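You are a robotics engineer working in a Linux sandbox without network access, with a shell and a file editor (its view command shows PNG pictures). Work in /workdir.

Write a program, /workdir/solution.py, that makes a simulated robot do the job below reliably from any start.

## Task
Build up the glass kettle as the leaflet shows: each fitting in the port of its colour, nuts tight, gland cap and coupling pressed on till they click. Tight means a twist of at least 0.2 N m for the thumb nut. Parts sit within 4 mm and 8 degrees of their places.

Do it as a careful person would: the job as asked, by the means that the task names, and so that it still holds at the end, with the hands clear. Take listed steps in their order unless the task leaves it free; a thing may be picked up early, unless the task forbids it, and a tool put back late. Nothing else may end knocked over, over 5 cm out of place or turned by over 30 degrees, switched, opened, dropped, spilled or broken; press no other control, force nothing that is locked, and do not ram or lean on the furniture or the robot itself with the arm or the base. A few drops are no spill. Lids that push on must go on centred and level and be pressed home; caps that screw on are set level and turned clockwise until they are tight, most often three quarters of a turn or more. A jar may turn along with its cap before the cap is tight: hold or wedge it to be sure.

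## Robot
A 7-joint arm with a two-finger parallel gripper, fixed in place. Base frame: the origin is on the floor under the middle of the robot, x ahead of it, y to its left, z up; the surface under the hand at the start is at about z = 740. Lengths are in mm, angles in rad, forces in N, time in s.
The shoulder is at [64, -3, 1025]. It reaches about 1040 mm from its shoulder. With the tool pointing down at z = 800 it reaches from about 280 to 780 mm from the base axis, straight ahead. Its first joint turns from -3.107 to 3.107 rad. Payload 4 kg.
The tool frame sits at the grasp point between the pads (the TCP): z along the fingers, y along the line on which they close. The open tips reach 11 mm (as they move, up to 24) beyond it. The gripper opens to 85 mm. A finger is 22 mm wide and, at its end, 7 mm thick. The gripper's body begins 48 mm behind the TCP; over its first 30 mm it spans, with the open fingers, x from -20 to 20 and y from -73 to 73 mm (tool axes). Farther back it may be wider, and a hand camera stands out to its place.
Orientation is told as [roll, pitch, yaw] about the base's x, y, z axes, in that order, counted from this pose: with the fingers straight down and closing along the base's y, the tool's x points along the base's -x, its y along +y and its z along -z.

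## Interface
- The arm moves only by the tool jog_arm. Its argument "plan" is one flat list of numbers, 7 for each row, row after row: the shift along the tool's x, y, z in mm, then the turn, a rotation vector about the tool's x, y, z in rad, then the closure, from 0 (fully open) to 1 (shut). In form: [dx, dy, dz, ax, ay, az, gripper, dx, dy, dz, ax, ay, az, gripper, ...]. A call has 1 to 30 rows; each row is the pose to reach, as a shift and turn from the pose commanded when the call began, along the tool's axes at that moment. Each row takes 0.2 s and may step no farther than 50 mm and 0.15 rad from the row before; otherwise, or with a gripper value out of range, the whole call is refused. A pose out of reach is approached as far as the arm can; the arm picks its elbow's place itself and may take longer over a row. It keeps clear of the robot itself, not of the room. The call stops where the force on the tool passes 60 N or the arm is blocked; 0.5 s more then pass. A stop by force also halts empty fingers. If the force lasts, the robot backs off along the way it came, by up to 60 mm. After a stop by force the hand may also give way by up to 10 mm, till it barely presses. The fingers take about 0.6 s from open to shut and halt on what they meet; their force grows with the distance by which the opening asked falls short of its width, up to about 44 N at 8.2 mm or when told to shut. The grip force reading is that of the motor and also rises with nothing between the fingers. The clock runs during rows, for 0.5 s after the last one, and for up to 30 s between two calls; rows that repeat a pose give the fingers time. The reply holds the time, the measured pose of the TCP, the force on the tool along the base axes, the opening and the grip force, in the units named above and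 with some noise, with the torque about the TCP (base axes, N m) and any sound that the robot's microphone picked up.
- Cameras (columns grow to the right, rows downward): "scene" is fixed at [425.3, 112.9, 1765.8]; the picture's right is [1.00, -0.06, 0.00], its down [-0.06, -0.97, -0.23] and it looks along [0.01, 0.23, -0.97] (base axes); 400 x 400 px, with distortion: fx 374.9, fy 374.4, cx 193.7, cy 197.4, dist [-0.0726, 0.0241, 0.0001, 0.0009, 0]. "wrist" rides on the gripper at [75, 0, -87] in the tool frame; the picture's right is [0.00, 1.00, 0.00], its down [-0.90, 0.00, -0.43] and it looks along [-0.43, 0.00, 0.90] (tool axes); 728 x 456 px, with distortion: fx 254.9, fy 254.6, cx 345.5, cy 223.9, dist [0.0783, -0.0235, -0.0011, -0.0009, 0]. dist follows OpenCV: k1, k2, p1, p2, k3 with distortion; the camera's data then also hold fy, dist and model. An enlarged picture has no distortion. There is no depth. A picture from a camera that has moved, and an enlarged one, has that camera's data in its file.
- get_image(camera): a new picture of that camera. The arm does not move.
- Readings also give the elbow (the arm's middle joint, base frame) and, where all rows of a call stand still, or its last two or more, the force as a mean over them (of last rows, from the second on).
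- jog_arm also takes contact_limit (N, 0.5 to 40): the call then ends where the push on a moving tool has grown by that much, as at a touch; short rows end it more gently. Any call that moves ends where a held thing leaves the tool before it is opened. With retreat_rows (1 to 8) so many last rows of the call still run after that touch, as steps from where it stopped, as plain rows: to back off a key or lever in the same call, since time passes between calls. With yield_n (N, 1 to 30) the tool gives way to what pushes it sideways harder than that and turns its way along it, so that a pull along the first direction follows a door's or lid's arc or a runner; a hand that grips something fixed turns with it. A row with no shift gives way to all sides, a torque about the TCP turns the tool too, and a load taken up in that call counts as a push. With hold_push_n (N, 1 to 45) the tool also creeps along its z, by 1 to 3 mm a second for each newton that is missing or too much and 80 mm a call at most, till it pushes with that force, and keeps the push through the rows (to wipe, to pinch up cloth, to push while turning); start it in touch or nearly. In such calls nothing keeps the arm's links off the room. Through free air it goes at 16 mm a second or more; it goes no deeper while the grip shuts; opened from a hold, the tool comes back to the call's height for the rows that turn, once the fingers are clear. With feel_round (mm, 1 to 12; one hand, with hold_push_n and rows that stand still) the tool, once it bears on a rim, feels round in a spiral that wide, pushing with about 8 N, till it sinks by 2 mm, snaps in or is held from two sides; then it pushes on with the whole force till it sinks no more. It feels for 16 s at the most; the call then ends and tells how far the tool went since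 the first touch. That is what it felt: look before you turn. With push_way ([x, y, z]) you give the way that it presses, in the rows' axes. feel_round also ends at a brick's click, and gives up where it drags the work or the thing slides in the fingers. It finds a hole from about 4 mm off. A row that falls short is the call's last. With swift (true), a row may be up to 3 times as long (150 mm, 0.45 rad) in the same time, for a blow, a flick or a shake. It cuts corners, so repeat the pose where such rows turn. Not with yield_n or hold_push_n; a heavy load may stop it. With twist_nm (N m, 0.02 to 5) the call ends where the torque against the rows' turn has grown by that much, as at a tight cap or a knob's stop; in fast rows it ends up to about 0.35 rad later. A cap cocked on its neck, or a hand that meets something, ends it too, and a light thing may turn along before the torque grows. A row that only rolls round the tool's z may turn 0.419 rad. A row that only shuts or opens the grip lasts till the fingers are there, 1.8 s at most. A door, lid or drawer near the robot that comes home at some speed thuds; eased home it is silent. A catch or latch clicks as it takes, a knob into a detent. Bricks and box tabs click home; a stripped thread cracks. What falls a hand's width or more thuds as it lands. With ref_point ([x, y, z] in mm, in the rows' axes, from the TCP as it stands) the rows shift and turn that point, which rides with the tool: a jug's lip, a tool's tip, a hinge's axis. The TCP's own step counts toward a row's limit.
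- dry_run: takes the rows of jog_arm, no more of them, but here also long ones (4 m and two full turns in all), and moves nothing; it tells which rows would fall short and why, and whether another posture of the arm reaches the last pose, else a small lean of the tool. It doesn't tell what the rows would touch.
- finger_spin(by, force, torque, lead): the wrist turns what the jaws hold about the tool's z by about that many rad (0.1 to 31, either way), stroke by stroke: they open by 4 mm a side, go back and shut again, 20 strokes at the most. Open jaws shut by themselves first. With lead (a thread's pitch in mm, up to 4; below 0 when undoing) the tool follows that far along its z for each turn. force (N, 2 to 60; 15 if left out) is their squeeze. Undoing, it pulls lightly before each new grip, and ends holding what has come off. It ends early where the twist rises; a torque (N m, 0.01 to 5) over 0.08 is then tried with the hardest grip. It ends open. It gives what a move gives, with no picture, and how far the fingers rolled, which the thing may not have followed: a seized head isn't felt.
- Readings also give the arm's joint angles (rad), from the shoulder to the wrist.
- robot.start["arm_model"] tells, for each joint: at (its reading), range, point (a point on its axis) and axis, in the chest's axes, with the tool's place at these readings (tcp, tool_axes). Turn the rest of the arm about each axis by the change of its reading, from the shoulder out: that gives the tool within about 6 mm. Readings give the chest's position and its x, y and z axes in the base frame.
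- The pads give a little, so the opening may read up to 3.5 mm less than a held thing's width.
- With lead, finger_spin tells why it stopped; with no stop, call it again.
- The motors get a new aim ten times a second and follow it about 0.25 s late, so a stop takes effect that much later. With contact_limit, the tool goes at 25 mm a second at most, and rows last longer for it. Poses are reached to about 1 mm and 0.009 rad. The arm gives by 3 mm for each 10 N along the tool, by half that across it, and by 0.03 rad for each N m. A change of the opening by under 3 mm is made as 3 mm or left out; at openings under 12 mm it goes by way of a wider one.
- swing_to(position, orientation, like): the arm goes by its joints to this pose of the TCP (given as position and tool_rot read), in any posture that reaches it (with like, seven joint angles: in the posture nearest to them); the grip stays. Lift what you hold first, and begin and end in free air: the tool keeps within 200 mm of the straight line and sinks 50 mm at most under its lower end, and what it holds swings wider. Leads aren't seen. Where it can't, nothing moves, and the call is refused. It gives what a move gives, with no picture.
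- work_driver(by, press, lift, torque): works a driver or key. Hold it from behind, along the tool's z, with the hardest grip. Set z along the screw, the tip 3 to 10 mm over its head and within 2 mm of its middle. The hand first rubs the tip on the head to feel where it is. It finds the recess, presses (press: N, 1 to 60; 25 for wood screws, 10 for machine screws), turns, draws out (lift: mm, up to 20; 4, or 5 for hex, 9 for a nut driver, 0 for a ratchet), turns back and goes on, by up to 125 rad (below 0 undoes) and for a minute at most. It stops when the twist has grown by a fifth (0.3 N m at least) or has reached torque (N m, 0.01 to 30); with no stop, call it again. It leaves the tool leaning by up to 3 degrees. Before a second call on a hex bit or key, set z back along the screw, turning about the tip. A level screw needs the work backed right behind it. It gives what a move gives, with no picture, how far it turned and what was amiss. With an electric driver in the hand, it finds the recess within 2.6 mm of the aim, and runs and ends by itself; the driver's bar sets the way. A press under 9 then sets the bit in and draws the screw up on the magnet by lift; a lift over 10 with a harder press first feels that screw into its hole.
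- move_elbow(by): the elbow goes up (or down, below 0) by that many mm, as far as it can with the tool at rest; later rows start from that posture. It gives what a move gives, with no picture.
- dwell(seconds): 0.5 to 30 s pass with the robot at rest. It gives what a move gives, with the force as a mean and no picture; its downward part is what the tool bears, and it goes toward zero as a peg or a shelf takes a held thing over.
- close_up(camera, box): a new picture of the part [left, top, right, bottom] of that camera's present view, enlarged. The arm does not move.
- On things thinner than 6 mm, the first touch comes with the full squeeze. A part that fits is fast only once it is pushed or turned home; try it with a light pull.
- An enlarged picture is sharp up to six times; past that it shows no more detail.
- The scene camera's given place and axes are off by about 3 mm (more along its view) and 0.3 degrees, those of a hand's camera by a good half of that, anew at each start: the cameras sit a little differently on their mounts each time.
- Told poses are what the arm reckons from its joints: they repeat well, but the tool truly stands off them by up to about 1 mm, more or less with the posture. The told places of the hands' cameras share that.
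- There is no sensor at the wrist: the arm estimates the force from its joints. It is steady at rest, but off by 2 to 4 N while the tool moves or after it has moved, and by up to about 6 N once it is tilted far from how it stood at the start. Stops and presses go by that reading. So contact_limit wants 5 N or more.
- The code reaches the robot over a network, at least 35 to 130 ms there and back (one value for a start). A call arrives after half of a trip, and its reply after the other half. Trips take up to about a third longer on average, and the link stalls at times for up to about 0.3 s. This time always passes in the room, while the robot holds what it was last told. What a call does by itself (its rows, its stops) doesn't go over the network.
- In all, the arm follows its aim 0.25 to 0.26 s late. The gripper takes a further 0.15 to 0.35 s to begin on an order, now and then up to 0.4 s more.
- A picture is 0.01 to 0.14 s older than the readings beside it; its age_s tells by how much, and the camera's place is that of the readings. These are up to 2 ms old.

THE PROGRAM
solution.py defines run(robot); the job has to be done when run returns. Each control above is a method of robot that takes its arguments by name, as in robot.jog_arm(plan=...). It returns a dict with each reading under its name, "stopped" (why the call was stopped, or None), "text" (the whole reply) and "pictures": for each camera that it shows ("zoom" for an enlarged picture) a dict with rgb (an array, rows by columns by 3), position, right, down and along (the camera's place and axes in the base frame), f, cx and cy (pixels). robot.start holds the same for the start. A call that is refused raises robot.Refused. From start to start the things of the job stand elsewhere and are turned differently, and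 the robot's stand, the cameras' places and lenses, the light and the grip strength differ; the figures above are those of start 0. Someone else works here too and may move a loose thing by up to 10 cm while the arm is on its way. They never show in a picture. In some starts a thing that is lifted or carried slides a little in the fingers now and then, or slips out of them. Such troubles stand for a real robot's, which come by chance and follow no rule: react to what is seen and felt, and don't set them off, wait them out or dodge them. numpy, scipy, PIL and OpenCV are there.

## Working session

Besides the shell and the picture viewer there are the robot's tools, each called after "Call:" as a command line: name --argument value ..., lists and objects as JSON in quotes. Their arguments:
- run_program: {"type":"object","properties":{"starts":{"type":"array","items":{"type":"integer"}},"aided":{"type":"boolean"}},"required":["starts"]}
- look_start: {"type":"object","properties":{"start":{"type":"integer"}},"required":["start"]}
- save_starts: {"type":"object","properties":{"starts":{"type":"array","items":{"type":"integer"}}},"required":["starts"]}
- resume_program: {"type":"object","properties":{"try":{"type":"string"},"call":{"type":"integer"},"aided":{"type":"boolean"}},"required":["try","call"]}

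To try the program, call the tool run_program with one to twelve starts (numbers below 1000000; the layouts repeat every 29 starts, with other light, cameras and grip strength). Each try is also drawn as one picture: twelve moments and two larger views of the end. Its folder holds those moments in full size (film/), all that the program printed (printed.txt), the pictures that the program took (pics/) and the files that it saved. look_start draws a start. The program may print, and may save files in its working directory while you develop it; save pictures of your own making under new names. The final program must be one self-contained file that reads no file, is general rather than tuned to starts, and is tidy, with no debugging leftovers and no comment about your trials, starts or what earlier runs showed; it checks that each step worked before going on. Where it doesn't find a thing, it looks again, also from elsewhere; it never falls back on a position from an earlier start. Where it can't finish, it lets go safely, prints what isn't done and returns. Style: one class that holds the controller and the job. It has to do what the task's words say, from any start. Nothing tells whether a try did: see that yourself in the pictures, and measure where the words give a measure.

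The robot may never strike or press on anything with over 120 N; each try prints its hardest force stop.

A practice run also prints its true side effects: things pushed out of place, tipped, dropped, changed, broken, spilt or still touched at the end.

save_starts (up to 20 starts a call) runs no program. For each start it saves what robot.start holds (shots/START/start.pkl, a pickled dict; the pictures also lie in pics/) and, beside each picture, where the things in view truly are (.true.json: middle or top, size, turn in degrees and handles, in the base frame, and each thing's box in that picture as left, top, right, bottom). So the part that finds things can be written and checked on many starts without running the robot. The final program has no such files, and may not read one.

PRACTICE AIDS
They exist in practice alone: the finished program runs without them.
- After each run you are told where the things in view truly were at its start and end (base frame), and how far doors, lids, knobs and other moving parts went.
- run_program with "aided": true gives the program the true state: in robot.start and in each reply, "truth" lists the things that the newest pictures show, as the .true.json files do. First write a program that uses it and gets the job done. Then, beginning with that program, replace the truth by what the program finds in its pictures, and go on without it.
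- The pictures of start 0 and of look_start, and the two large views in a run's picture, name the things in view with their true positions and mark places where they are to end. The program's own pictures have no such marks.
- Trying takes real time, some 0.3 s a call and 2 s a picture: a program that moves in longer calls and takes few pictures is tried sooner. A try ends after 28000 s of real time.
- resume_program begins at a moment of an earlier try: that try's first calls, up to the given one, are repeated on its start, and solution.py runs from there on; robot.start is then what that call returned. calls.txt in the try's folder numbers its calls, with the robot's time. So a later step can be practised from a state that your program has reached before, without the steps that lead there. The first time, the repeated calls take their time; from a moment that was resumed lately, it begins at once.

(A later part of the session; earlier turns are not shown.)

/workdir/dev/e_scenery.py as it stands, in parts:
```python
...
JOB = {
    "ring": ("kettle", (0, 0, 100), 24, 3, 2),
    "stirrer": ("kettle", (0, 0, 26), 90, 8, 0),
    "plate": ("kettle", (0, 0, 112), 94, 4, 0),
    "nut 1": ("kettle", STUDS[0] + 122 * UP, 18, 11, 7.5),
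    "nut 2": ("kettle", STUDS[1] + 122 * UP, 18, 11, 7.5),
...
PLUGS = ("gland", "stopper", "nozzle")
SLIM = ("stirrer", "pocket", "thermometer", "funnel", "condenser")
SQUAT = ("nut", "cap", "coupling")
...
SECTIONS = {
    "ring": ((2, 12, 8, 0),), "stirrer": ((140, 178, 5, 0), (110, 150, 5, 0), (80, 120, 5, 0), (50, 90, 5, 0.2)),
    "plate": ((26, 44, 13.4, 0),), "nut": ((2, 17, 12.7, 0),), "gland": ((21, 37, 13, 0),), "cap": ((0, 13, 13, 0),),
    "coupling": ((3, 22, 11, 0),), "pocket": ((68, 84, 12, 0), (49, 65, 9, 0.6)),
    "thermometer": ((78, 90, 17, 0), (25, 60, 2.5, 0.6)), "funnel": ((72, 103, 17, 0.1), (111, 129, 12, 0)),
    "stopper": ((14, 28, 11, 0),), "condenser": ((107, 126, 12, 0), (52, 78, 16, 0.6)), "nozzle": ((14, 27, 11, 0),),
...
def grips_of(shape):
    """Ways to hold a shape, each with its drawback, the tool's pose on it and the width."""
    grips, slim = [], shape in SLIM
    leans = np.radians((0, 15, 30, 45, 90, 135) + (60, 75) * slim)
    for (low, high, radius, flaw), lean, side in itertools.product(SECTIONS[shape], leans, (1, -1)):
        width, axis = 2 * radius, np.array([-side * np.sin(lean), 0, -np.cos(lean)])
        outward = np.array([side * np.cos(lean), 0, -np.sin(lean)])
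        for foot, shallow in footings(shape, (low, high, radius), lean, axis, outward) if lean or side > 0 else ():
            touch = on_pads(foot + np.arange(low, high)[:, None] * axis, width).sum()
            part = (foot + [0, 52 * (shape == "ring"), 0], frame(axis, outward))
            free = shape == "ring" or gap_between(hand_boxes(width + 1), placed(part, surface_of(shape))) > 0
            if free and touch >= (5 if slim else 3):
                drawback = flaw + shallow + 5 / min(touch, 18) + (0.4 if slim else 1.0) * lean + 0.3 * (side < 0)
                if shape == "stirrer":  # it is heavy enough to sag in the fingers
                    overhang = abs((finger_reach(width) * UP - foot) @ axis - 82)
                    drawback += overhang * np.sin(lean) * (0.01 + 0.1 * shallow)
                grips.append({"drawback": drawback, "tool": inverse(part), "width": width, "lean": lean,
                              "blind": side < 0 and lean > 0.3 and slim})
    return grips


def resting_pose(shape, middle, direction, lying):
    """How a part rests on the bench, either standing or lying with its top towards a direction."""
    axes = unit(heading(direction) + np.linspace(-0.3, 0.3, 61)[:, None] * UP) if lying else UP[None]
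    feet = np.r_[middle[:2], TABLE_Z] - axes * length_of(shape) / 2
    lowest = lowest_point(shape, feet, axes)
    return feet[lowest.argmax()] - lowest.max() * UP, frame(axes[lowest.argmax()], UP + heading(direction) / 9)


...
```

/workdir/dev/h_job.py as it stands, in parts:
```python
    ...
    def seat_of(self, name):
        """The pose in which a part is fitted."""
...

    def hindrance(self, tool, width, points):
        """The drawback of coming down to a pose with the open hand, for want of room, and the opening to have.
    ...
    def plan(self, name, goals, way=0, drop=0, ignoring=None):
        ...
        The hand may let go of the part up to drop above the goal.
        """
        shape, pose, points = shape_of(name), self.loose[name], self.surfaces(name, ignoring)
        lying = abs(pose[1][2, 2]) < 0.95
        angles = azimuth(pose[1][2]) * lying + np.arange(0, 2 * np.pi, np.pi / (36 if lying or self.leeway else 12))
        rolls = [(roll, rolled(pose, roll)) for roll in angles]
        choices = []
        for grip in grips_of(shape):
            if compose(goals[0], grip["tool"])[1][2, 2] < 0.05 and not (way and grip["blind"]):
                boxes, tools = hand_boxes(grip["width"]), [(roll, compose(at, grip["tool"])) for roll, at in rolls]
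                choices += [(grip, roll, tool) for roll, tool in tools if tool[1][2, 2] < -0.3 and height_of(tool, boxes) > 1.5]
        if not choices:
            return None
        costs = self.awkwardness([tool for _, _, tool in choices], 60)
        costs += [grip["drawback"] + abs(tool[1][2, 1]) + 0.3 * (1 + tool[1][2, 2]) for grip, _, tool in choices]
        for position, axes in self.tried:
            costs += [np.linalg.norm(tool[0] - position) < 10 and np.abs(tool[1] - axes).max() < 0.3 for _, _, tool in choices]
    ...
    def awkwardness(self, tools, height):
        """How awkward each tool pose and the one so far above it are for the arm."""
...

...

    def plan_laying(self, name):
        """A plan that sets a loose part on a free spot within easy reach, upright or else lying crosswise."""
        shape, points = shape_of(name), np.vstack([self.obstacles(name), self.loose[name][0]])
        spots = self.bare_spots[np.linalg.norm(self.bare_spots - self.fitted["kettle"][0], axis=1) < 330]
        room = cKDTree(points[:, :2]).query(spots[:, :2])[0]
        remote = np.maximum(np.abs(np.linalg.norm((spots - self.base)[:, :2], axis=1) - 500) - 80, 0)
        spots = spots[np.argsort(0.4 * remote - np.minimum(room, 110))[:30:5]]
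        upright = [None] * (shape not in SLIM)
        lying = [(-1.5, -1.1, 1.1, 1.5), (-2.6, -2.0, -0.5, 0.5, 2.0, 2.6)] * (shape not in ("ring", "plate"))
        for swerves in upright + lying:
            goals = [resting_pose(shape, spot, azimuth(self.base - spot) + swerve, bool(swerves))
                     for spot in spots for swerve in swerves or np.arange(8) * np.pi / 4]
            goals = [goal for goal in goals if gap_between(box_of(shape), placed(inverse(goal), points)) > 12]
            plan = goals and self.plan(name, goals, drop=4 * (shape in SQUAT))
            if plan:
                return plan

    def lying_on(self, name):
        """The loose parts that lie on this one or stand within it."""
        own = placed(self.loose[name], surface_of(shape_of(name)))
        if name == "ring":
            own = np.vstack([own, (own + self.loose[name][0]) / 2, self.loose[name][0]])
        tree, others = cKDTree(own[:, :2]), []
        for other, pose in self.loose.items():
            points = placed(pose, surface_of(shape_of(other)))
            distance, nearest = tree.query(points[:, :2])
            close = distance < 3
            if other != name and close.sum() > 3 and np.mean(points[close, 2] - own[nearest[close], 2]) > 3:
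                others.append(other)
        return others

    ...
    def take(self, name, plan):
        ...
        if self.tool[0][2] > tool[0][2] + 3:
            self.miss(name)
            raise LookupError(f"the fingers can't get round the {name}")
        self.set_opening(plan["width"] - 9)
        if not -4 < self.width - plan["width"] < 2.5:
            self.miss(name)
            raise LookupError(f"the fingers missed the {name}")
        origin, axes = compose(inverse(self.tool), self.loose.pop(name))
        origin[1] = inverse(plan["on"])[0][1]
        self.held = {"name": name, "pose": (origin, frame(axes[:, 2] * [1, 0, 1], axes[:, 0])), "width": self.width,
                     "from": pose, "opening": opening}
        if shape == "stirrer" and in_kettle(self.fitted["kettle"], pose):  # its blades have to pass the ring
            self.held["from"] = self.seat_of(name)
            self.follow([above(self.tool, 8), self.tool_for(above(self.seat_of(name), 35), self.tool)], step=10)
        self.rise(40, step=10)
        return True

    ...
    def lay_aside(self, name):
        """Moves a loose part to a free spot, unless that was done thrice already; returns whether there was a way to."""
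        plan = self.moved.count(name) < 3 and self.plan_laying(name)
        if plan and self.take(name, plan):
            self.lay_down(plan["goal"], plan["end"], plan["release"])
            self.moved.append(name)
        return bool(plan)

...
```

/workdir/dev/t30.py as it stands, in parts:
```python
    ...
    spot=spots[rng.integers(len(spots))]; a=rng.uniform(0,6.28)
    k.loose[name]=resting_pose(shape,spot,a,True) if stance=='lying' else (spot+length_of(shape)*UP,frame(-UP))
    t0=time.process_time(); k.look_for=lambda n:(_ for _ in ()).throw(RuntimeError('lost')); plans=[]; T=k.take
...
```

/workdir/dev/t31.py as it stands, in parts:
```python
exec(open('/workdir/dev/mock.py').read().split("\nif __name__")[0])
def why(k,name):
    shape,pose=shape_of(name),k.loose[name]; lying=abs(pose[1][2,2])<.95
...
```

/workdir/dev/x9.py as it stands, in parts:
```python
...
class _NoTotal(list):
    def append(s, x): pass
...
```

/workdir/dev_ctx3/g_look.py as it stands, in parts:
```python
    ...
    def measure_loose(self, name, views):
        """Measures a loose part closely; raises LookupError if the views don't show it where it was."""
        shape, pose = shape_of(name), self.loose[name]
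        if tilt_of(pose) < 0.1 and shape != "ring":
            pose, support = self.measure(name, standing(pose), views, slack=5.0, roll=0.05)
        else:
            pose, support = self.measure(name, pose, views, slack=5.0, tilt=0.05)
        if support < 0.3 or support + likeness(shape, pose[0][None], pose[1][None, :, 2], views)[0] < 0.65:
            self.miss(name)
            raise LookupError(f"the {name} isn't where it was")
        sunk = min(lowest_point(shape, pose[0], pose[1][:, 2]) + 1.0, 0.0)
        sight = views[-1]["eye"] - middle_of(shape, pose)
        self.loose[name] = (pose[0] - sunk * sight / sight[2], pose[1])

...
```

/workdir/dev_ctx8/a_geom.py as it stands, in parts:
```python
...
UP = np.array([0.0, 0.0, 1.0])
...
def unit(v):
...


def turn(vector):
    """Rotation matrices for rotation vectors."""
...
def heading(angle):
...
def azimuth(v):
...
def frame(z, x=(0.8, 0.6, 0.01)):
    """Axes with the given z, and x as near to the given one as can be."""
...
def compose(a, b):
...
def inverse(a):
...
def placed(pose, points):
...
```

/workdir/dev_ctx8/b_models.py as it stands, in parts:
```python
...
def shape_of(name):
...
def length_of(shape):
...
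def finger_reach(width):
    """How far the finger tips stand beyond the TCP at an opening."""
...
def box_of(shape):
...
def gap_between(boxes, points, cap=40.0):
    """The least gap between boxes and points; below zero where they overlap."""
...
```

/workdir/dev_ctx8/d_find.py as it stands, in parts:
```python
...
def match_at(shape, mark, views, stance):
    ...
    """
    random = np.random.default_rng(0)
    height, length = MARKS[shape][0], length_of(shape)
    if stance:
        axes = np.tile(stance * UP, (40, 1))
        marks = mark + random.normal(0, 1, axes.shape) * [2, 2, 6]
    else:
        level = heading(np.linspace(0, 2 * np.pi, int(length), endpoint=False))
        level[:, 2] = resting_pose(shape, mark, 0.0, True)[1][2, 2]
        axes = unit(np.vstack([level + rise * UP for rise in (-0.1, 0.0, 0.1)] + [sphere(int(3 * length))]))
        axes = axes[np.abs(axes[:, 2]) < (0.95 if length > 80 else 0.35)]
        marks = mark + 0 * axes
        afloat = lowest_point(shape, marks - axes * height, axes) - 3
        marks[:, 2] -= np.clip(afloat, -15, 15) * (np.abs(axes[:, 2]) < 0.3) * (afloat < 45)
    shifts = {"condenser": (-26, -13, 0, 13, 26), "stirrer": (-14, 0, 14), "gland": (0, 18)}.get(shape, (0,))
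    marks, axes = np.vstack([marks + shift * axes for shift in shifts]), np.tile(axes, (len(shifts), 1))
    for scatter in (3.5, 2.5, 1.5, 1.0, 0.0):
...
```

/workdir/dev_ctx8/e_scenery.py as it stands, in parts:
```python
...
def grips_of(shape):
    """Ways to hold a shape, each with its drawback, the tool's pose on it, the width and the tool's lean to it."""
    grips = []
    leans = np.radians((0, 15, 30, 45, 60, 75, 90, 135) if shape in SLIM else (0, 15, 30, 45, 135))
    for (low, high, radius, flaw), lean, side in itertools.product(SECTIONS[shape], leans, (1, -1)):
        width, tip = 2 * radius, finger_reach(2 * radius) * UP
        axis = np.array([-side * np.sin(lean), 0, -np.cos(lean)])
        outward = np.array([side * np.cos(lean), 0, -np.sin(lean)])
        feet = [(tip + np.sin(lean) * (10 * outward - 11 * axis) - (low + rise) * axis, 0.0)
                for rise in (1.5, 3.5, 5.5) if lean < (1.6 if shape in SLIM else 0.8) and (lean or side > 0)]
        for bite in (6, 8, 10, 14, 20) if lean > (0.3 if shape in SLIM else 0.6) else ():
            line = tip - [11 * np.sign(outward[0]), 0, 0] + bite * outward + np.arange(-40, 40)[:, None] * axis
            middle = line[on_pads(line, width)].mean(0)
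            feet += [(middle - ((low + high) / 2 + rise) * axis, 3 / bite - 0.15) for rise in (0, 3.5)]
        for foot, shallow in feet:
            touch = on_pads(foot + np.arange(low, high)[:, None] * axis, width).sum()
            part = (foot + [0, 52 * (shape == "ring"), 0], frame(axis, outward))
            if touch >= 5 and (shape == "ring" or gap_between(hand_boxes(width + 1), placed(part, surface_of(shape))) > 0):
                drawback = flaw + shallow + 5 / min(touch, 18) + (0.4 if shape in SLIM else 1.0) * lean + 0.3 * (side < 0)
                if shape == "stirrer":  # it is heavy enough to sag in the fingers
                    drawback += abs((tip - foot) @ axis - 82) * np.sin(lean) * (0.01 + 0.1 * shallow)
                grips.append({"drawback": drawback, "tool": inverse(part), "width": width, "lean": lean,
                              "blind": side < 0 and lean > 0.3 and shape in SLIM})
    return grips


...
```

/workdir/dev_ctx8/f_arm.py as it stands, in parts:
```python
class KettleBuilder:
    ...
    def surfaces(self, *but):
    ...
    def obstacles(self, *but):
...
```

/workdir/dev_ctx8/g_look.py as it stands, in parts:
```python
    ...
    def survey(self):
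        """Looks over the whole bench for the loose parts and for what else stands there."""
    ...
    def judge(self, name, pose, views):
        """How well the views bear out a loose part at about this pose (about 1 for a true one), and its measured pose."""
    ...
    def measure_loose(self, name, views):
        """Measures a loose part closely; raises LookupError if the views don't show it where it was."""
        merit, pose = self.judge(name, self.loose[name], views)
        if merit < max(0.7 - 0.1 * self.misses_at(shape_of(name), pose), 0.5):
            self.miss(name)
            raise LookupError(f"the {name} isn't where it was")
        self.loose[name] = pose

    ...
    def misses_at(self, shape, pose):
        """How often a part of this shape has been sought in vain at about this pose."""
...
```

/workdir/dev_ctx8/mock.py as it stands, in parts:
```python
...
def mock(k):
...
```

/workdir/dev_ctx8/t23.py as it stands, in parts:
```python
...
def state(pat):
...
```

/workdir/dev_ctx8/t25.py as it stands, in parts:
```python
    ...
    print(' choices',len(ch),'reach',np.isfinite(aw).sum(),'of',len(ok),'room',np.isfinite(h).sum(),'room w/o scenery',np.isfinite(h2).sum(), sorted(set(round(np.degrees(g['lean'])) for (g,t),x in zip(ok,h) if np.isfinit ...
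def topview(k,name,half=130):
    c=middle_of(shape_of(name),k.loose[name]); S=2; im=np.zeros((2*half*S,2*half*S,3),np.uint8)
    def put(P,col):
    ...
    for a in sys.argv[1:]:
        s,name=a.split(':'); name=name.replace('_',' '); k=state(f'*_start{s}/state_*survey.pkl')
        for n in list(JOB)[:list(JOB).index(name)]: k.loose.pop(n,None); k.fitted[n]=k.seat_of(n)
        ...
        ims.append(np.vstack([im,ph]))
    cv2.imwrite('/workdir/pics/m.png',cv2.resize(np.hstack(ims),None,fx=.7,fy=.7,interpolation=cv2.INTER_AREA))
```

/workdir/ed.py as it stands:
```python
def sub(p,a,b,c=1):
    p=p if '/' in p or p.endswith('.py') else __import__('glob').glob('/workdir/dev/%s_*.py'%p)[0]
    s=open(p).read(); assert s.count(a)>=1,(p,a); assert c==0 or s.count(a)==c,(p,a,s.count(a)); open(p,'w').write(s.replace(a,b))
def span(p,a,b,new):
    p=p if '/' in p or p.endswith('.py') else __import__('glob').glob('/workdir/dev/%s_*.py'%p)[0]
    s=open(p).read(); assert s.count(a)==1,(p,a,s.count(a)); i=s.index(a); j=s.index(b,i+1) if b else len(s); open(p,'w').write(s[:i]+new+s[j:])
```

```bash
cd /workdir && python3 - <<'EOF'
from ed import *
span('h','    def plan_laying','    def lying_on','''    def plan_laying(self, name):
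        """A plan that sets a loose part on a free spot within easy reach, upright or else lying crosswise."""
        shape, points = shape_of(name), np.vstack([self.obstacles(name), self.loose[name][0]])
        spots = self.bare_spots[np.linalg.norm(self.bare_spots - self.fitted["kettle"][0], axis=1) < 400]
        room = cKDTree(points[:, :2]).query(spots[:, :2])[0]
        remote = np.maximum(np.abs(np.linalg.norm((spots - self.base)[:, :2], axis=1) - 520) - 90, 0)
        spots = spots[np.argsort(0.4 * remote - np.minimum(room, 110))[:60:4]]
        upright = [None] * (shape not in SLIM)
        lying = [(-1.5, -1.1, 1.1, 1.5), (-2.0, -0.6, 0.6, 2.0)] * (shape not in ("ring", "plate"))
        for swerves in upright + lying:
            goals = [resting_pose(shape, spot, azimuth(self.base - spot) + swerve, bool(swerves))
                     for spot in spots for swerve in swerves or np.arange(12) * np.pi / 6]
            goals = [goal for goal in goals if gap_between(box_of(shape), placed(inverse(goal), points)) > 12
                     and (shape in SLIM or not swerves or self.can_right(name, goal))]
            plan = goals and self.plan(name, goals, drop=4 * (shape in SQUAT))
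            if plan:
                return plan

    def can_right(self, name, pose):
        """Whether a small part that lies at this pose leaves room for a grip that stands it up."""
        grips = [grip for grip in grips_of(shape_of(name)) if 0.7 < grip["lean"] < 0.8]
        tools, points = [compose(pose, grip["tool"]) for grip in grips], self.surfaces(name)
        return any(np.isfinite(cost) and self.hindrance(tool, grip["width"], points)[0] < 1.2
                   for grip, tool, cost in zip(grips, tools, self.awkwardness(tools, 60)))

''')
sub('e','''                              "blind": side < 0 and lean > 0.3 and slim})
''','''                              "unfit": side < 0 and lean > 0.3 and slim})
    for side in (1, -1) if shape in SQUAT + PLUGS else ():  # by its two ends, to fetch it from beside something
        width, axis = length_of(shape), np.array([0.0, side, 0.0])
        foot = (finger_reach(width) - SECTIONS[shape][0][2] + 2.7) * UP - axis * width / 2
        grips.append({"drawback": 2.5, "tool": inverse((foot, frame(axis, -UP))), "width": width, "lean": np.pi / 2,
                      "unfit": True})
''')
sub('e','"""Ways to hold a shape, each with its drawback, the tool\'s pose on it and the width."""','''"""Ways to hold a shape, each with its drawback, the tool's pose on it, the width and the tool's lean to it.

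    A grip that hides the part from the camera or covers its foot is unfit to bring it to its seat.
    """''')
sub('h','grip["blind"]','grip["unfit"]')
sub('h','''        origin[1] = inverse(plan["on"])[0][1]
        self.held = {"name": name, "pose": (origin, frame(axes[:, 2] * [1, 0, 1], axes[:, 0])), "width": self.width,
                     "from": pose, "opening": opening}
''','''        origin[1] = inverse(plan["on"])[0][1]
        axes = frame(axes[:, 2] * ([0, 1, 0] if abs(axes[1, 2]) > 0.7 else [1, 0, 1]), axes[:, 0])
        self.held = {"name": name, "pose": (origin, axes), "width": self.width, "from": pose, "opening": opening}
''')
sub('g','''        merit, pose = self.judge(name, self.loose[name], views)
''','''        shape, pose = shape_of(name), self.loose[name]
        upended = (placed(pose, length_of(shape) * UP), pose[1] * [1, -1, -1])
        doubtful = shape in SQUAT and any(shape_of(other) == shape for other, _ in self.missed)
        merit, pose = max((self.judge(name, start, views) for start in (pose, upended)[:1 + doubtful]),
                          key=lambda result: result[0])
''')
sub('g','0.1 * self.misses_at(shape_of(name), pose), 0.5)','0.1 * self.misses_at(shape, pose), 0.5)')
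EOF
grep -n blind dev/[a-h]_*.py
(OMP_NUM_THREADS=1 timeout 570 python3 dev/t30.py 99 nut_1 gland cap > /tmp/m1.txt 2>&1 & OMP_NUM_THREADS=1 timeout 570 python3 dev/t30.py 99 coupling stopper nozzle > /tmp/m2.txt 2>&1; wait); cat /tmp/m1.txt /tmp/m2.txt | sed "s/there is no way.*the [a-z 1]*\.//; s/'[a-z]* c/'/g" | cut -c4-200
```

```text
nut 1 lying tilt 90 r 707 dir 173 ok ['3.6 l90 t90', '2.8 l45 t0'] cpu 13
nut 1 lying tilt 90 r 626 dir 165 ok ['5.0 l45 t0'] cpu 1
nut 1 lying tilt 90 r 696 dir -173 ok ['2.7 l90 t90', '3.1 l45 t0'] cpu 16
nut 1 flipped tilt 180 r 720 dir 177 ok ['5.0 l135 t90', '2.7 l45 t0'] cpu 4
nut 1 flipped tilt 180 r 618 dir 162 FAIL  [] cpu 18
gland lying tilt 90 r 523 dir 143 FAIL  [] cpu 17
gland lying tilt 90 r 381 dir -58 ok ['4.0 l90 t90', '2.0 l45 t0', '1.2 l15 t0'] cpu 6
gland lying tilt 90 r 656 dir 23 ok ['2.5 l90 t90', '2.1 l45 t0', '0.9 l0 t0'] cpu 6
gland flipped tilt 180 r 658 dir 122 ok ['3.5 l135 t90', '2.8 l45 t0', '0.8 l0 t0'] cpu 6
gland flipped tilt 180 r 549 dir 32 ok ['4.2 l135 t90', '2.8 l45 t0', '0.8 l0 t0'] cpu 7
cap lying tilt 90 r 685 dir -70 ok ['3.0 l90 t90', '3.5 l45 t0'] cpu 3
cap lying tilt 90 r 553 dir 112 ok ['2.3 l90 t90', '3.7 l45 t0'] cpu 4
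cap lying tilt 90 r 626 dir -19 ok ['2.7 l90 t90', '3.3 l45 t0'] cpu 4
cap flipped tilt 180 r 654 dir 76 FAIL  [] cpu 21
cap flipped tilt 180 r 562 dir 141 FAIL  [] cpu 22
coupling lying tilt 90 r 707 dir 173 ok ['3.5 l90 t90', '2.0 l45 t0'] cpu 7
coupling lying tilt 90 r 626 dir 165 ok ['3.7 l45 t0'] cpu 1
coupling lying tilt 90 r 696 dir -173 ok ['3.0 l90 t0'] cpu 15
coupling flipped tilt 180 r 720 dir 177 ok ['5.4 l135 t90', '2.0 l45 t0'] cpu 4
coupling flipped tilt 180 r 618 dir 162 FAIL  [] cpu 19
stopper lying tilt 73 r 523 dir 143 ok ['2.6 l90 t73', '2.3 l45 t0'] cpu 4
stopper lying tilt 73 r 381 dir -58 ok ['5.6 l135 t73', '2.3 l45 t0'] cpu 5
stopper lying tilt 73 r 656 dir 23 ok ['2.4 l90 t73', '2.1 l45 t0', '1.3 l15 t0'] cpu 7
stopper flipped tilt 180 r 658 dir 122 ok ['6.4 l135 t73', '2.8 l45 t0'] cpu 6
stopper flipped tilt 180 r 549 dir 32 ok ['6.0 l135 t73', '2.9 l45 t0'] cpu 7
nozzle lying tilt 90 r 685 dir -70 ok ['3.0 l90 t90', '1.8 l45 t0', '1.4 l15 t0'] cpu 6
nozzle lying tilt 90 r 553 dir 112 ok ['2.4 l90 t90', '2.0 l45 t0', '1.4 l0 t0'] cpu 7
nozzle lying tilt 90 r 626 dir -19 ok ['2.7 l90 t90', '1.9 l45 t0', '1.4 l15 t0'] cpu 6
nozzle flipped tilt 180 r 654 dir 76 ok ['3.4 l135 t90', '3.1 l45 t0', '0.9 l0 t0'] cpu 6
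nozzle flipped tilt 180 r 562 dir 141 ok ['3.9 l135 t90', '2.1 l45 t0', '0.9 l0 t0'] cpu 6
```

```bash
cd /workdir && python3 - <<'EOF'
from ed import *
span('e','def resting_pose','    feet = np.r_[middle','''def resting_pose(shape, middle, direction, stance):
    """How a part rests on the bench: upright (1), upside down (-1) or lying (0) with its top towards a direction."""
    axes = stance * UP[None] if stance else unit(heading(direction) + np.linspace(-0.3, 0.3, 61)[:, None] * UP)
''')
sub('d','resting_pose(shape, mark, 0.0, True)','resting_pose(shape, mark, 0.0, 0)')
sub('e','(0, 15, 30, 45, 90, 135) + (60, 75) * slim)','(0, 15, 30, 45, 90, 135) + ((60, 75) if slim else (180,)))')
span('h','        upright = [None]','    def lying_on','''        any_way, crosswise, aslant = np.arange(12) * np.pi / 6, (-1.5, -1.1, 1.1, 1.5), (-2.0, -0.6, 0.6, 2.0)
        stances = [(1, any_way), (0, crosswise), (0, aslant), (-1, any_way)]
        for stance, swerves in stances[1:3] if shape in SLIM else stances if shape in SQUAT + PLUGS else stances[:1]:
            goals = [resting_pose(shape, spot, azimuth(self.base - spot) + swerve, stance)
                     for spot in spots for swerve in swerves]
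            goals = [goal for goal in goals if gap_between(box_of(shape), placed(inverse(goal), points)) > 12
                     and (shape in SLIM or stance > 0 or self.can_tip(name, goal, np.radians(45 - 90 * stance)))]
            plan = goals and self.plan(name, goals, drop=4 * (shape in SQUAT))
            if plan:
                return plan

    def can_tip(self, name, pose, lean):
        """Whether a small part at this pose leaves room for a grip at this lean, which gives it a quarter turn."""
        grips = [grip for grip in grips_of(shape_of(name)) if np.isclose(grip["lean"], lean)]
        tools, points = [compose(pose, grip["tool"]) for grip in grips], self.surfaces(name)
        return any(np.isfinite(cost) and self.hindrance(tool, grip["width"], points)[0] < 1.2
                   for grip, tool, cost in zip(grips, tools, self.awkwardness(tools, 60)))

''')
sub('h','upright or else lying crosswise."""','as nearly upright as can be."""')
sub('h','unless that was done thrice already','unless that was done often enough')
sub('h','self.moved.count(name) < 3','self.moved.count(name) < 4')
EOF
sed -i "s/resting_pose(shape,spot,a,True)/resting_pose(shape,spot,a,0)/" dev/t30.py
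(ST="flipped flipped flipped flipped lying lying" OMP_NUM_THREADS=1 timeout 570 python3 dev/t30.py 101 nut_1 cap coupling > /tmp/m1.txt 2>&1 & ST="lying lying lying lying" OMP_NUM_THREADS=1 timeout 570 python3 dev/t30.py 104 gland stopper nozzle pocket funnel condenser > /tmp/m2.txt 2>&1; wait); cat /tmp/m1.txt /tmp/m2.txt | sed "s/there is no way.*the [a-z 1]*\.//; s/'[a-z]* c/'/g; s/ tilt [0-9]*//" | cut -c5-200
```

```text
nut 1 flipped r 512 dir 108 FAIL  [] cpu 54
nut 1 flipped r 774 dir -111 ok ['4.1 l135 t90', '2.8 l45 t0'] cpu 5
nut 1 flipped r 519 dir 59 ok ['5.5 l135 t90', '2.8 l45 t0'] cpu 6
nut 1 flipped r 615 dir -74 ok ['4.9 l135 t90', '2.8 l45 t0'] cpu 5
nut 1 lying r 711 dir 89 ok ['4.0 l90 t90', '3.5 l45 t0'] cpu 5
nut 1 lying r 769 dir -38 FAIL  [] cpu 28
cap flipped r 641 dir -110 ok ['5.3 l135 t90', '4.1 l45 t0'] cpu 5
cap flipped r 436 dir -146 ok ['4.2 l135 t90', '3.4 l45 t0'] cpu 5
cap flipped r 476 dir 9 ok ['4.0 l135 t90', '3.3 l45 t0'] cpu 4
cap flipped r 619 dir -59 ok ['4.0 l135 t90', '4.1 l45 t0'] cpu 5
cap lying r 693 dir 112 FAIL  [] cpu 28
cap lying r 624 dir 72 ok ['2.7 l90 t90', '3.7 l45 t0'] cpu 5
coupling flipped r 567 dir 78 ok ['3.9 l180 t180', '3.6 l135 t90', '2.1 l45 t0'] cpu 13
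coupling flipped r 639 dir 141 ok ['3.7 l135 t90', '2.1 l45 t0'] cpu 4
coupling flipped r 405 dir 5 ok ['3.8 l135 t90', '2.5 l90 t0'] cpu 4
coupling flipped r 566 dir 74 ok ['5.1 l135 t90', '2.3 l45 t0'] cpu 4
coupling lying r 504 dir -78 ok ['2.6 l90 t0'] cpu 1
coupling lying r 746 dir -155 FAIL  [] cpu 28
gland lying r 658 dir -170 ok ['2.2 l90 t90', '1.7 l45 t0', '1.3 l15 t0'] cpu 8
gland lying r 664 dir 27 ok ['2.7 l90 t90', '1.7 l45 t0', '1.2 l15 t0'] cpu 6
gland lying r 452 dir 69 FAIL  [] cpu 29
gland lying r 373 dir -133 ok ['3.6 l45 t0', '0.8 l0 t0'] cpu 5
stopper lying r 485 dir 118 ok ['3.1 l90 t73', '3.8 l45 t0'] cpu 5
stopper lying r 641 dir -179 FAIL  [] cpu 29
stopper lying r 424 dir -14 FAIL  [] cpu 32
stopper lying r 702 dir 129 ok ['2.1 l45 t0'] cpu 1
nozzle lying r 639 dir -103 ok ['2.8 l90 t90', '2.1 l45 t0', '1.5 l15 t0'] cpu 5
nozzle lying r 637 dir 36 ok ['2.9 l90 t90', '2.0 l45 t0', '1.5 l15 t0'] cpu 5
nozzle lying r 689 dir 93 ok ['3.0 l90 t90', '1.9 l45 t0', '1.5 l15 t0'] cpu 5
nozzle lying r 644 dir 27 ok ['2.5 l90 t90', '1.8 l45 t0', '1.5 l15 t0'] cpu 6
pocket lying r 644 dir 148 FAIL  [] cpu 12
pocket lying r 666 dir 175 ok ['1.8 l75 t0'] cpu 5
pocket lying r 712 dir -138 ok ['1.9 l45 t0'] cpu 7
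pocket lying r 461 dir -8 ok ['3.9 l75 t0'] cpu 3
funnel lying r 677 dir 148 ok ['1.3 l60 t0'] cpu 5
funnel lying r 700 dir 36 ok ['2.6 l90 t0'] cpu 3
funnel lying r 672 dir -166 ok ['1.3 l75 t0'] cpu 3
funnel lying r 584 dir -93 ok ['1.3 l60 t0'] cpu 4
condenser lying r 575 dir -110 ok ['2.0 l60 t0'] cpu 5
condenser lying r 668 dir 100 ok ['1.8 l90 t0'] cpu 3
condenser lying r 476 dir -133 ok ['2.9 l90 t0'] cpu 4
condenser lying r 490 dir 104 ok ['1.6 l90 t0'] cpu 3
```

```bash
cd /workdir && cat > /tmp/a.py <<'EOF'
exec(open('/workdir/dev/t31.py').read().split("\nif __name__")[0])
exec('def topview'+open('/workdir/dev/t25.py').read().split('def topview')[1].split("if __name__")[0])
ims=[]
for s,names,sts,want in ((101,('nut 1','cap','coupling'),"flipped flipped flipped flipped lying lying",(0,5,10,17)),(104,('gland','stopper','nozzle','pocket'),"lying lying lying lying",(2,5,6,12))):
  rng=np.random.default_rng(s); i=-1
  for name in names:
    for stance in sts.split():
        i+=1; k=mock(state(f'*_start{s}/state_*survey.pkl'))
        for n in list(JOB)[:list(JOB).index(name)]: k.loose.pop(n,None); k.fitted[n]=k.seat_of(n)
        shape=shape_of(name); spots=k.bare_spots[np.linalg.norm(k.bare_spots-k.fitted['kettle'][0],axis=1)<300]
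        spot=spots[rng.integers(len(spots))]; a=rng.uniform(0,6.28)
        if i in want:
            k.loose[name]=resting_pose(shape,spot,a,0 if stance=='lying' else -1); ims.append(cv2.resize(topview(k,name),None,fx=.6,fy=.6,interpolation=cv2.INTER_AREA))
cv2.imwrite('pics/m.png',np.vstack([np.hstack(ims[:4]),np.hstack(ims[4:])]))
EOF
OMP_NUM_THREADS=1 python3 /tmp/a.py
```

```text
(no output)
```

View /workdir/pics/m.png

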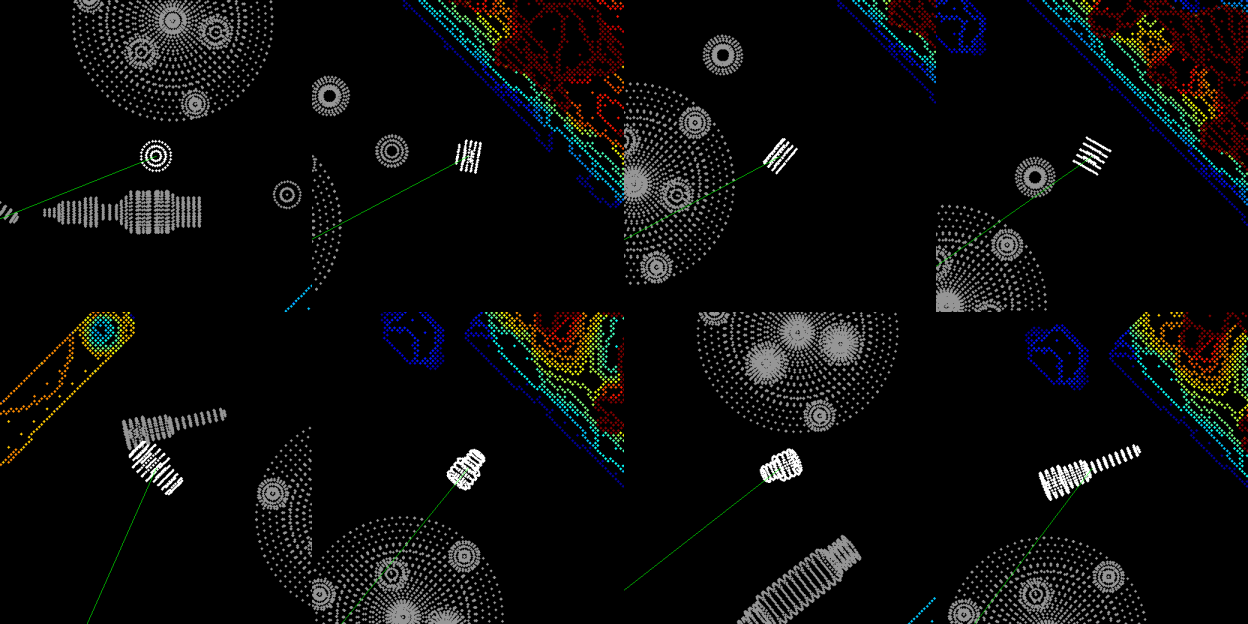

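```bash
cd /workdir && ls && wc -l dev/[a-h]_*.py && cat dev/devhooks.py && cat dev/x5.py && cat build.py && df -h /workdir | tail -1
```

```text
B
C
L
S
__pycache__
build.py
dev
dev_ctx2
dev_ctx3
dev_ctx4
dev_ctx7
dev_ctx8
ed.py
mont.py
pics
runs
shots
solution.py
start0
truth.py
zm.py
    90 dev/a_geom.py
   128 dev/b_models.py
   379 dev/c_vision.py
   257 dev/d_find.py
   183 dev/e_scenery.py
   292 dev/f_arm.py
   219 dev/g_look.py
   470 dev/h_job.py
  2018 total
import pickle, time
_LOG = open("log.txt", "w")
np.set_printoptions(suppress=True, linewidth=250, precision=2)
_T0 = time.time()
def log(*a):
    _LOG.write(" ".join(map(str, a)) + "\n"); _LOG.flush()
class _Spy:
    def __init__(s, r):
        s.r, s.start, s.Refused, s.n, s.clock, s.truth = r, r.start, r.Refused, 0, 0, None
    def __getattr__(s, name):
        def call(**kw):
            s.n += 1
            try:
                r = getattr(s.r, name)(**kw)
            except s.r.Refused as e:
                log("  #%d" % s.n, name, "REFUSED", e); raise
            s.clock = r.get("clock", s.clock)
            if r.get("truth"): s.truth = r["truth"]
            if name == "close_up":
                log("  #%d pic" % s.n, kw["box"]); return r
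            if name == "get_image": return r
            extra = {k: v for k, v in r.items() if k not in ("clock", "position", "tool_rot", "contact_force", "ft_torque", "width", "grasp_force", "joint angles", "elbow", "chest position", "chest axes", "text", "stopped", "pictures", "truth", "joints allow a turn about the tool's z of", "mean force") and not k.startswith("stopped in")}
            opts = {k: v for k, v in kw.items() if k not in ("plan", "position", "orientation", "like")}
            log("  #%d t%.0f r%.0f" % (s.n, s.clock, time.time() - _T0), name[:5], len(kw.get("plan", [])) // 7, opts or "", "p", r.get("position"), r.get("tool_rot"), "f", r.get("contact_force"), "tz", r.get("ft_torque")[2], "w", r.get("width"), r.get("grasp_force"), "q3 %.1f" % r["joint angles"][2], (r["stopped"] or "").replace("the force on the tool changed by as much as was asked; the commanded pose now lies on the row's line, as far along as the tool got", "TOUCH"), extra or "")
            return r
        return call
def keep(name, view):
    v = {k: view[k] for k in ("gains", "f", "width", "centre", "eye", "axes", "tool") if k in view}
    v["jpg"] = cv2.imencode(".jpg", np.clip(view["rgb"], 0, 255).astype(np.uint8), [cv2.IMWRITE_JPEG_QUALITY, 97, cv2.IMWRITE_JPEG_SAMPLING_FACTOR, cv2.IMWRITE_JPEG_SAMPLING_FACTOR_444])[1]
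    pickle.dump(v, open(name + ".pkl", "wb"))
import base64, zlib
def rv(R): return np.degrees(turn_of(R))
def dpose(a, b): return "d %s tilt %.1f" % (b[0] - a[0], np.degrees(angle_between(a[1][:, 2], b[1][:, 2])))
def save(k, tag):
    d = {a: b for a, b in k.__dict__.items() if a not in ("robot", "_last")}; d["lens"] = dict(d["lens"], rgb=np.zeros(d["lens"]["rgb"].shape, np.uint8))
    d["scenery"] = np.float32(d["scenery"]); pickle.dump((k.robot.n, d), open("state_%03d_%s.pkl" % (k.robot.n, tag.replace(" ", "")), "wb"))
    log("== state", k.robot.n, tag)
def begin(robot):
    robot = _Spy(robot)
    if _STATE is None: return KettleBuilder(robot)
    k = KettleBuilder.__new__(KettleBuilder); robot.n, d = pickle.loads(zlib.decompress(base64.b64decode(_STATE)))
    k.__dict__.update(dict(moved=[], tried=[], leeway=0.0), **d); k.robot = robot
    if "position" in robot.start: k.note(robot.start)
    return k
_print = print
def print(*a):
    import sys, traceback
    log("!!", *a); _print(*a)
    if sys.exc_info()[0] not in (None, LookupError, RuntimeError): log(traceback.format_exc())
def _wrap(name, after):
    f = getattr(KettleBuilder, name, None)
    if f is None: return
    def g(self, *a, **kw):
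        t = time.process_time(); held = self.held and dict(self.held); r = f(self, *a, **kw); after(self, r, held, time.process_time() - t, *a, **kw); return r
    setattr(KettleBuilder, name, g)
def _pic(k, v, held, t, *a, **kw):
    keep("v%03d" % k.robot.n, v); v["n"] = k.robot.n; k._last = v
def _fits(shape, pose, views):
    pickle.dump((shape, pose, [v.get("n") for v in views]), open("fit%03d_%s.pkl" % (views[-1].get("n", 0), shape), "wb"))
_NAMES={'stirrer':'paddle stirrer','ring':'seal ring','plate':'head plate','gland':'stirrer gland','pocket':'thermometer pocket','thermometer':'stem thermometer','funnel':'dropping funnel','stopper':'funnel stopper','condenser':'coil condenser','nozzle':'vacuum nozzle','cap':'gland cap','coupling':'stirrer coupling','nut':'thumb nut'}
def _true(k, shape, pose):
    T = k.robot.truth
    T = T.get("things", T.get("zoom", [])) if isinstance(T, dict) else T
    T = [t for t in T or [] if t.get("name") == _NAMES.get(shape)]
    if not T: return ""
    c = middle_of(shape, pose) + (pose[1] @ [0, 11, 0] if shape == "plate" else 0); t = min(T, key=lambda t: np.linalg.norm(c - t["centre"]))
    return "ERR %s %.0f" % ((c - t["centre"]).round(1), np.degrees(tilt_of(pose)) - t.get("tilt", 0))
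def _like(shape, pose, views):
    return likeness(shape, pose[0][None], pose[1][None, :, 2], views)[0]
def _meas(k, r, held, t, name, pose, views, *a, **kw):
    if _QUIET: return
    K = k.fitted["kettle"]
    log("MEASURE", views[-1].get("n"), name, dpose(pose, r[0]), "rel", placed(inverse(K), r[0][0]), "tiltabs %.1f" % np.degrees(tilt_of(r[0])), "support %.2f" % r[1], _true(k, shape_of(name), r[0])); _fits(shape_of(name), r[0], views)
def _held(k, r, held, t, *a, **kw):
    pose = compose(k.tool, k.held["pose"]); sh = shape_of(held["name"]); g = placed(inverse(held["pose"]), UP * 16)
    sup = fit(sh, pose, [k._last], [1e-3] * 3 + [1e-5] * 3, 0, 0.4, 0.4)[1]
    log("HELD", k._last["n"], held["name"], placed(k.held["pose"], g) - UP * 16, rv(k.held["pose"][1] @ held["pose"][1].T), "support %.2f cpu %.1f" % (sup, t), _true(k, sh, pose), "was", _true(k, sh, compose(k.tool, held["pose"]))); _fits(sh, pose, [k._last])
def _plan(k, r, held, t, name, *a, **kw):
    log("PLAN", name, r and "cost %.2f on %s lean %.0f pickz %.2f open %.0f rel %.0f short %d" % (r["cost"], r["on"][0], np.degrees(np.arccos(np.clip(-r["on"][1][2, 2], -1, 1))), (k.loose[name][1] @ r["on"][1])[2, 2], r["opening"], r["release"], r["short"]), "cpu %.1f" % t, "leeway %d" % k.leeway if k.leeway else "")
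def _ident(k, r, held, t, *a, **kw):
    log("IDENT cpu %.0f" % t, {n: (middle_of(shape_of(n), p).round().astype(int).tolist(), int(np.degrees(tilt_of(p)))) for n, p in k.loose.items()})
def _ins(k, r, held, t, name, plan):
    log("INSERT", name, r, compose(k.tool, k.held["pose"])[0] - k.seat_of(name)[0])
_wrap("picture", _pic); _wrap("measure", _meas); _wrap("measure_held", _held); _wrap("plan", _plan); _wrap("identify", _ident); _wrap("insert", _ins)
def _judge(k, r, held, t, name, pose, views):
    if not _QUIET: log("JUDGE", name, [v["n"] for v in views], middle_of(shape_of(name), r[1]).round(), "tilt %.0f" % np.degrees(tilt_of(r[1])), "merit %.2f" % r[0])
    with open("judged.pkl", "ab") as f: pickle.dump((name, pose, [v["n"] for v in views], r), f)
_wrap("judge", _judge)
_wrap("candidates", lambda k, r, h, t, *a: log("CANDS cpu %.0f" % t, len(r)))
_wrap("snap", lambda k, r, h, t: log("SNAP", k.clicked, k.force))
_wrap("check", lambda k, r, h, t, name, *a: log("CHECK", name, r and round(r, 2)))
_wrap("screw", lambda k, r, h, t, name, *a: log("SCREW", name, a, r))
_wrap("press", lambda k, r, h, t, name, *a: log("PRESS", name, k.clicked))
_wrap("lying_on", lambda k, r, h, t, name: r and log("LYING ON", name, r))
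_wrap("complete", lambda k, r, h, t, name: save(k, name))
_wrap("tighten_nuts", lambda k, r, h, t: save(k, "tight"))
_wrap("survey", lambda k, r, h, t: (log("SURVEY cpu %.0f" % t, len(k.scenery), len(k.bare_spots)), save(k, "survey")))
_wrap("find_kettle", lambda k, r, h, t: log("KETTLE", k.fitted["kettle"][0], rv(k.fitted["kettle"][1]), k.mount * [1, 1, 1, 1e3, 1e3, 1e3]))
_QUIET = []
def _quiet(name):
    f = getattr(KettleBuilder, name)
    def g(self, *a):
        if name == "identify" and "plate" not in self.fitted and not self.loose and len(a[0]) > 5: pickle.dump((self.fitted["kettle"], self.mount, [v["n"] for v in a[0]], self.base), open("tour.pkl", "wb"))
        _QUIET.append(1)
        try: return f(self, *a)
        finally: _QUIET.pop()
    setattr(KettleBuilder, name, g)
_quiet("identify"); _quiet("judge_in"); _quiet("follow_kettle"); _wrap("follow_kettle", lambda k, r, h, t: log("FOLLOW", k.fitted["kettle"][0]))
_TOTAL = []
class _Stop(BaseException): pass
def _limit(k, r, held, t):
    _TOTAL.append(1)
    if k.setbacks >= _MAX or len(_TOTAL) >= 3 * _MAX: raise _Stop()
_MAX = 3
_wrap("recover", _limit)

def run(robot):
    k = begin(robot)
    if _STATE is not None:
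        k.find_kettle = k.survey = lambda: k.__dict__.pop("survey" if "find_kettle" not in k.__dict__ else "find_kettle")
        done, complete, tighten = set(k.fitted), k.complete, k.tighten_nuts
        KettleBuilder.complete = lambda s, name: None if name in done else complete(name)
        if "gland" in done or k.fitted.get("nut 3", (UP * 1e4,))[0][2] < k.seat_of("nut 3")[0][2] + 2: KettleBuilder.tighten_nuts = lambda s: None
    try:
        k.build()
    except _Stop:
        log("!! DEV LIMIT")
    except Exception:
        import traceback; log(traceback.format_exc())
    import resource; log("END clock", k.robot.clock, "cpu", time.process_time(), "mem", resource.getrusage(resource.RUSAGE_SELF).ru_maxrss // 1000)
import glob,sys,base64,zlib
# usage: build.py [exp.py [state.pkl]]  -> solution.py ; without argument the final program
parts=[open(f).read() for f in sorted(glob.glob('/workdir/dev/[a-h]_*.py'))]
if len(sys.argv)>1:
    state=base64.b64encode(zlib.compress(open(sys.argv[2],'rb').read())) if len(sys.argv)>2 else None
    parts+=['\n\n_STATE=%r\n'%state,open('/workdir/dev/devhooks.py').read(),open('/workdir/dev/xlib.py').read(),open(sys.argv[1]).read()]
else: parts+=[open('/workdir/dev/z_run.py').read()]
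open('/workdir/solution.py','w').write(''.join(parts))
/dev/vda        252G  4.7G   77G   6% /
```

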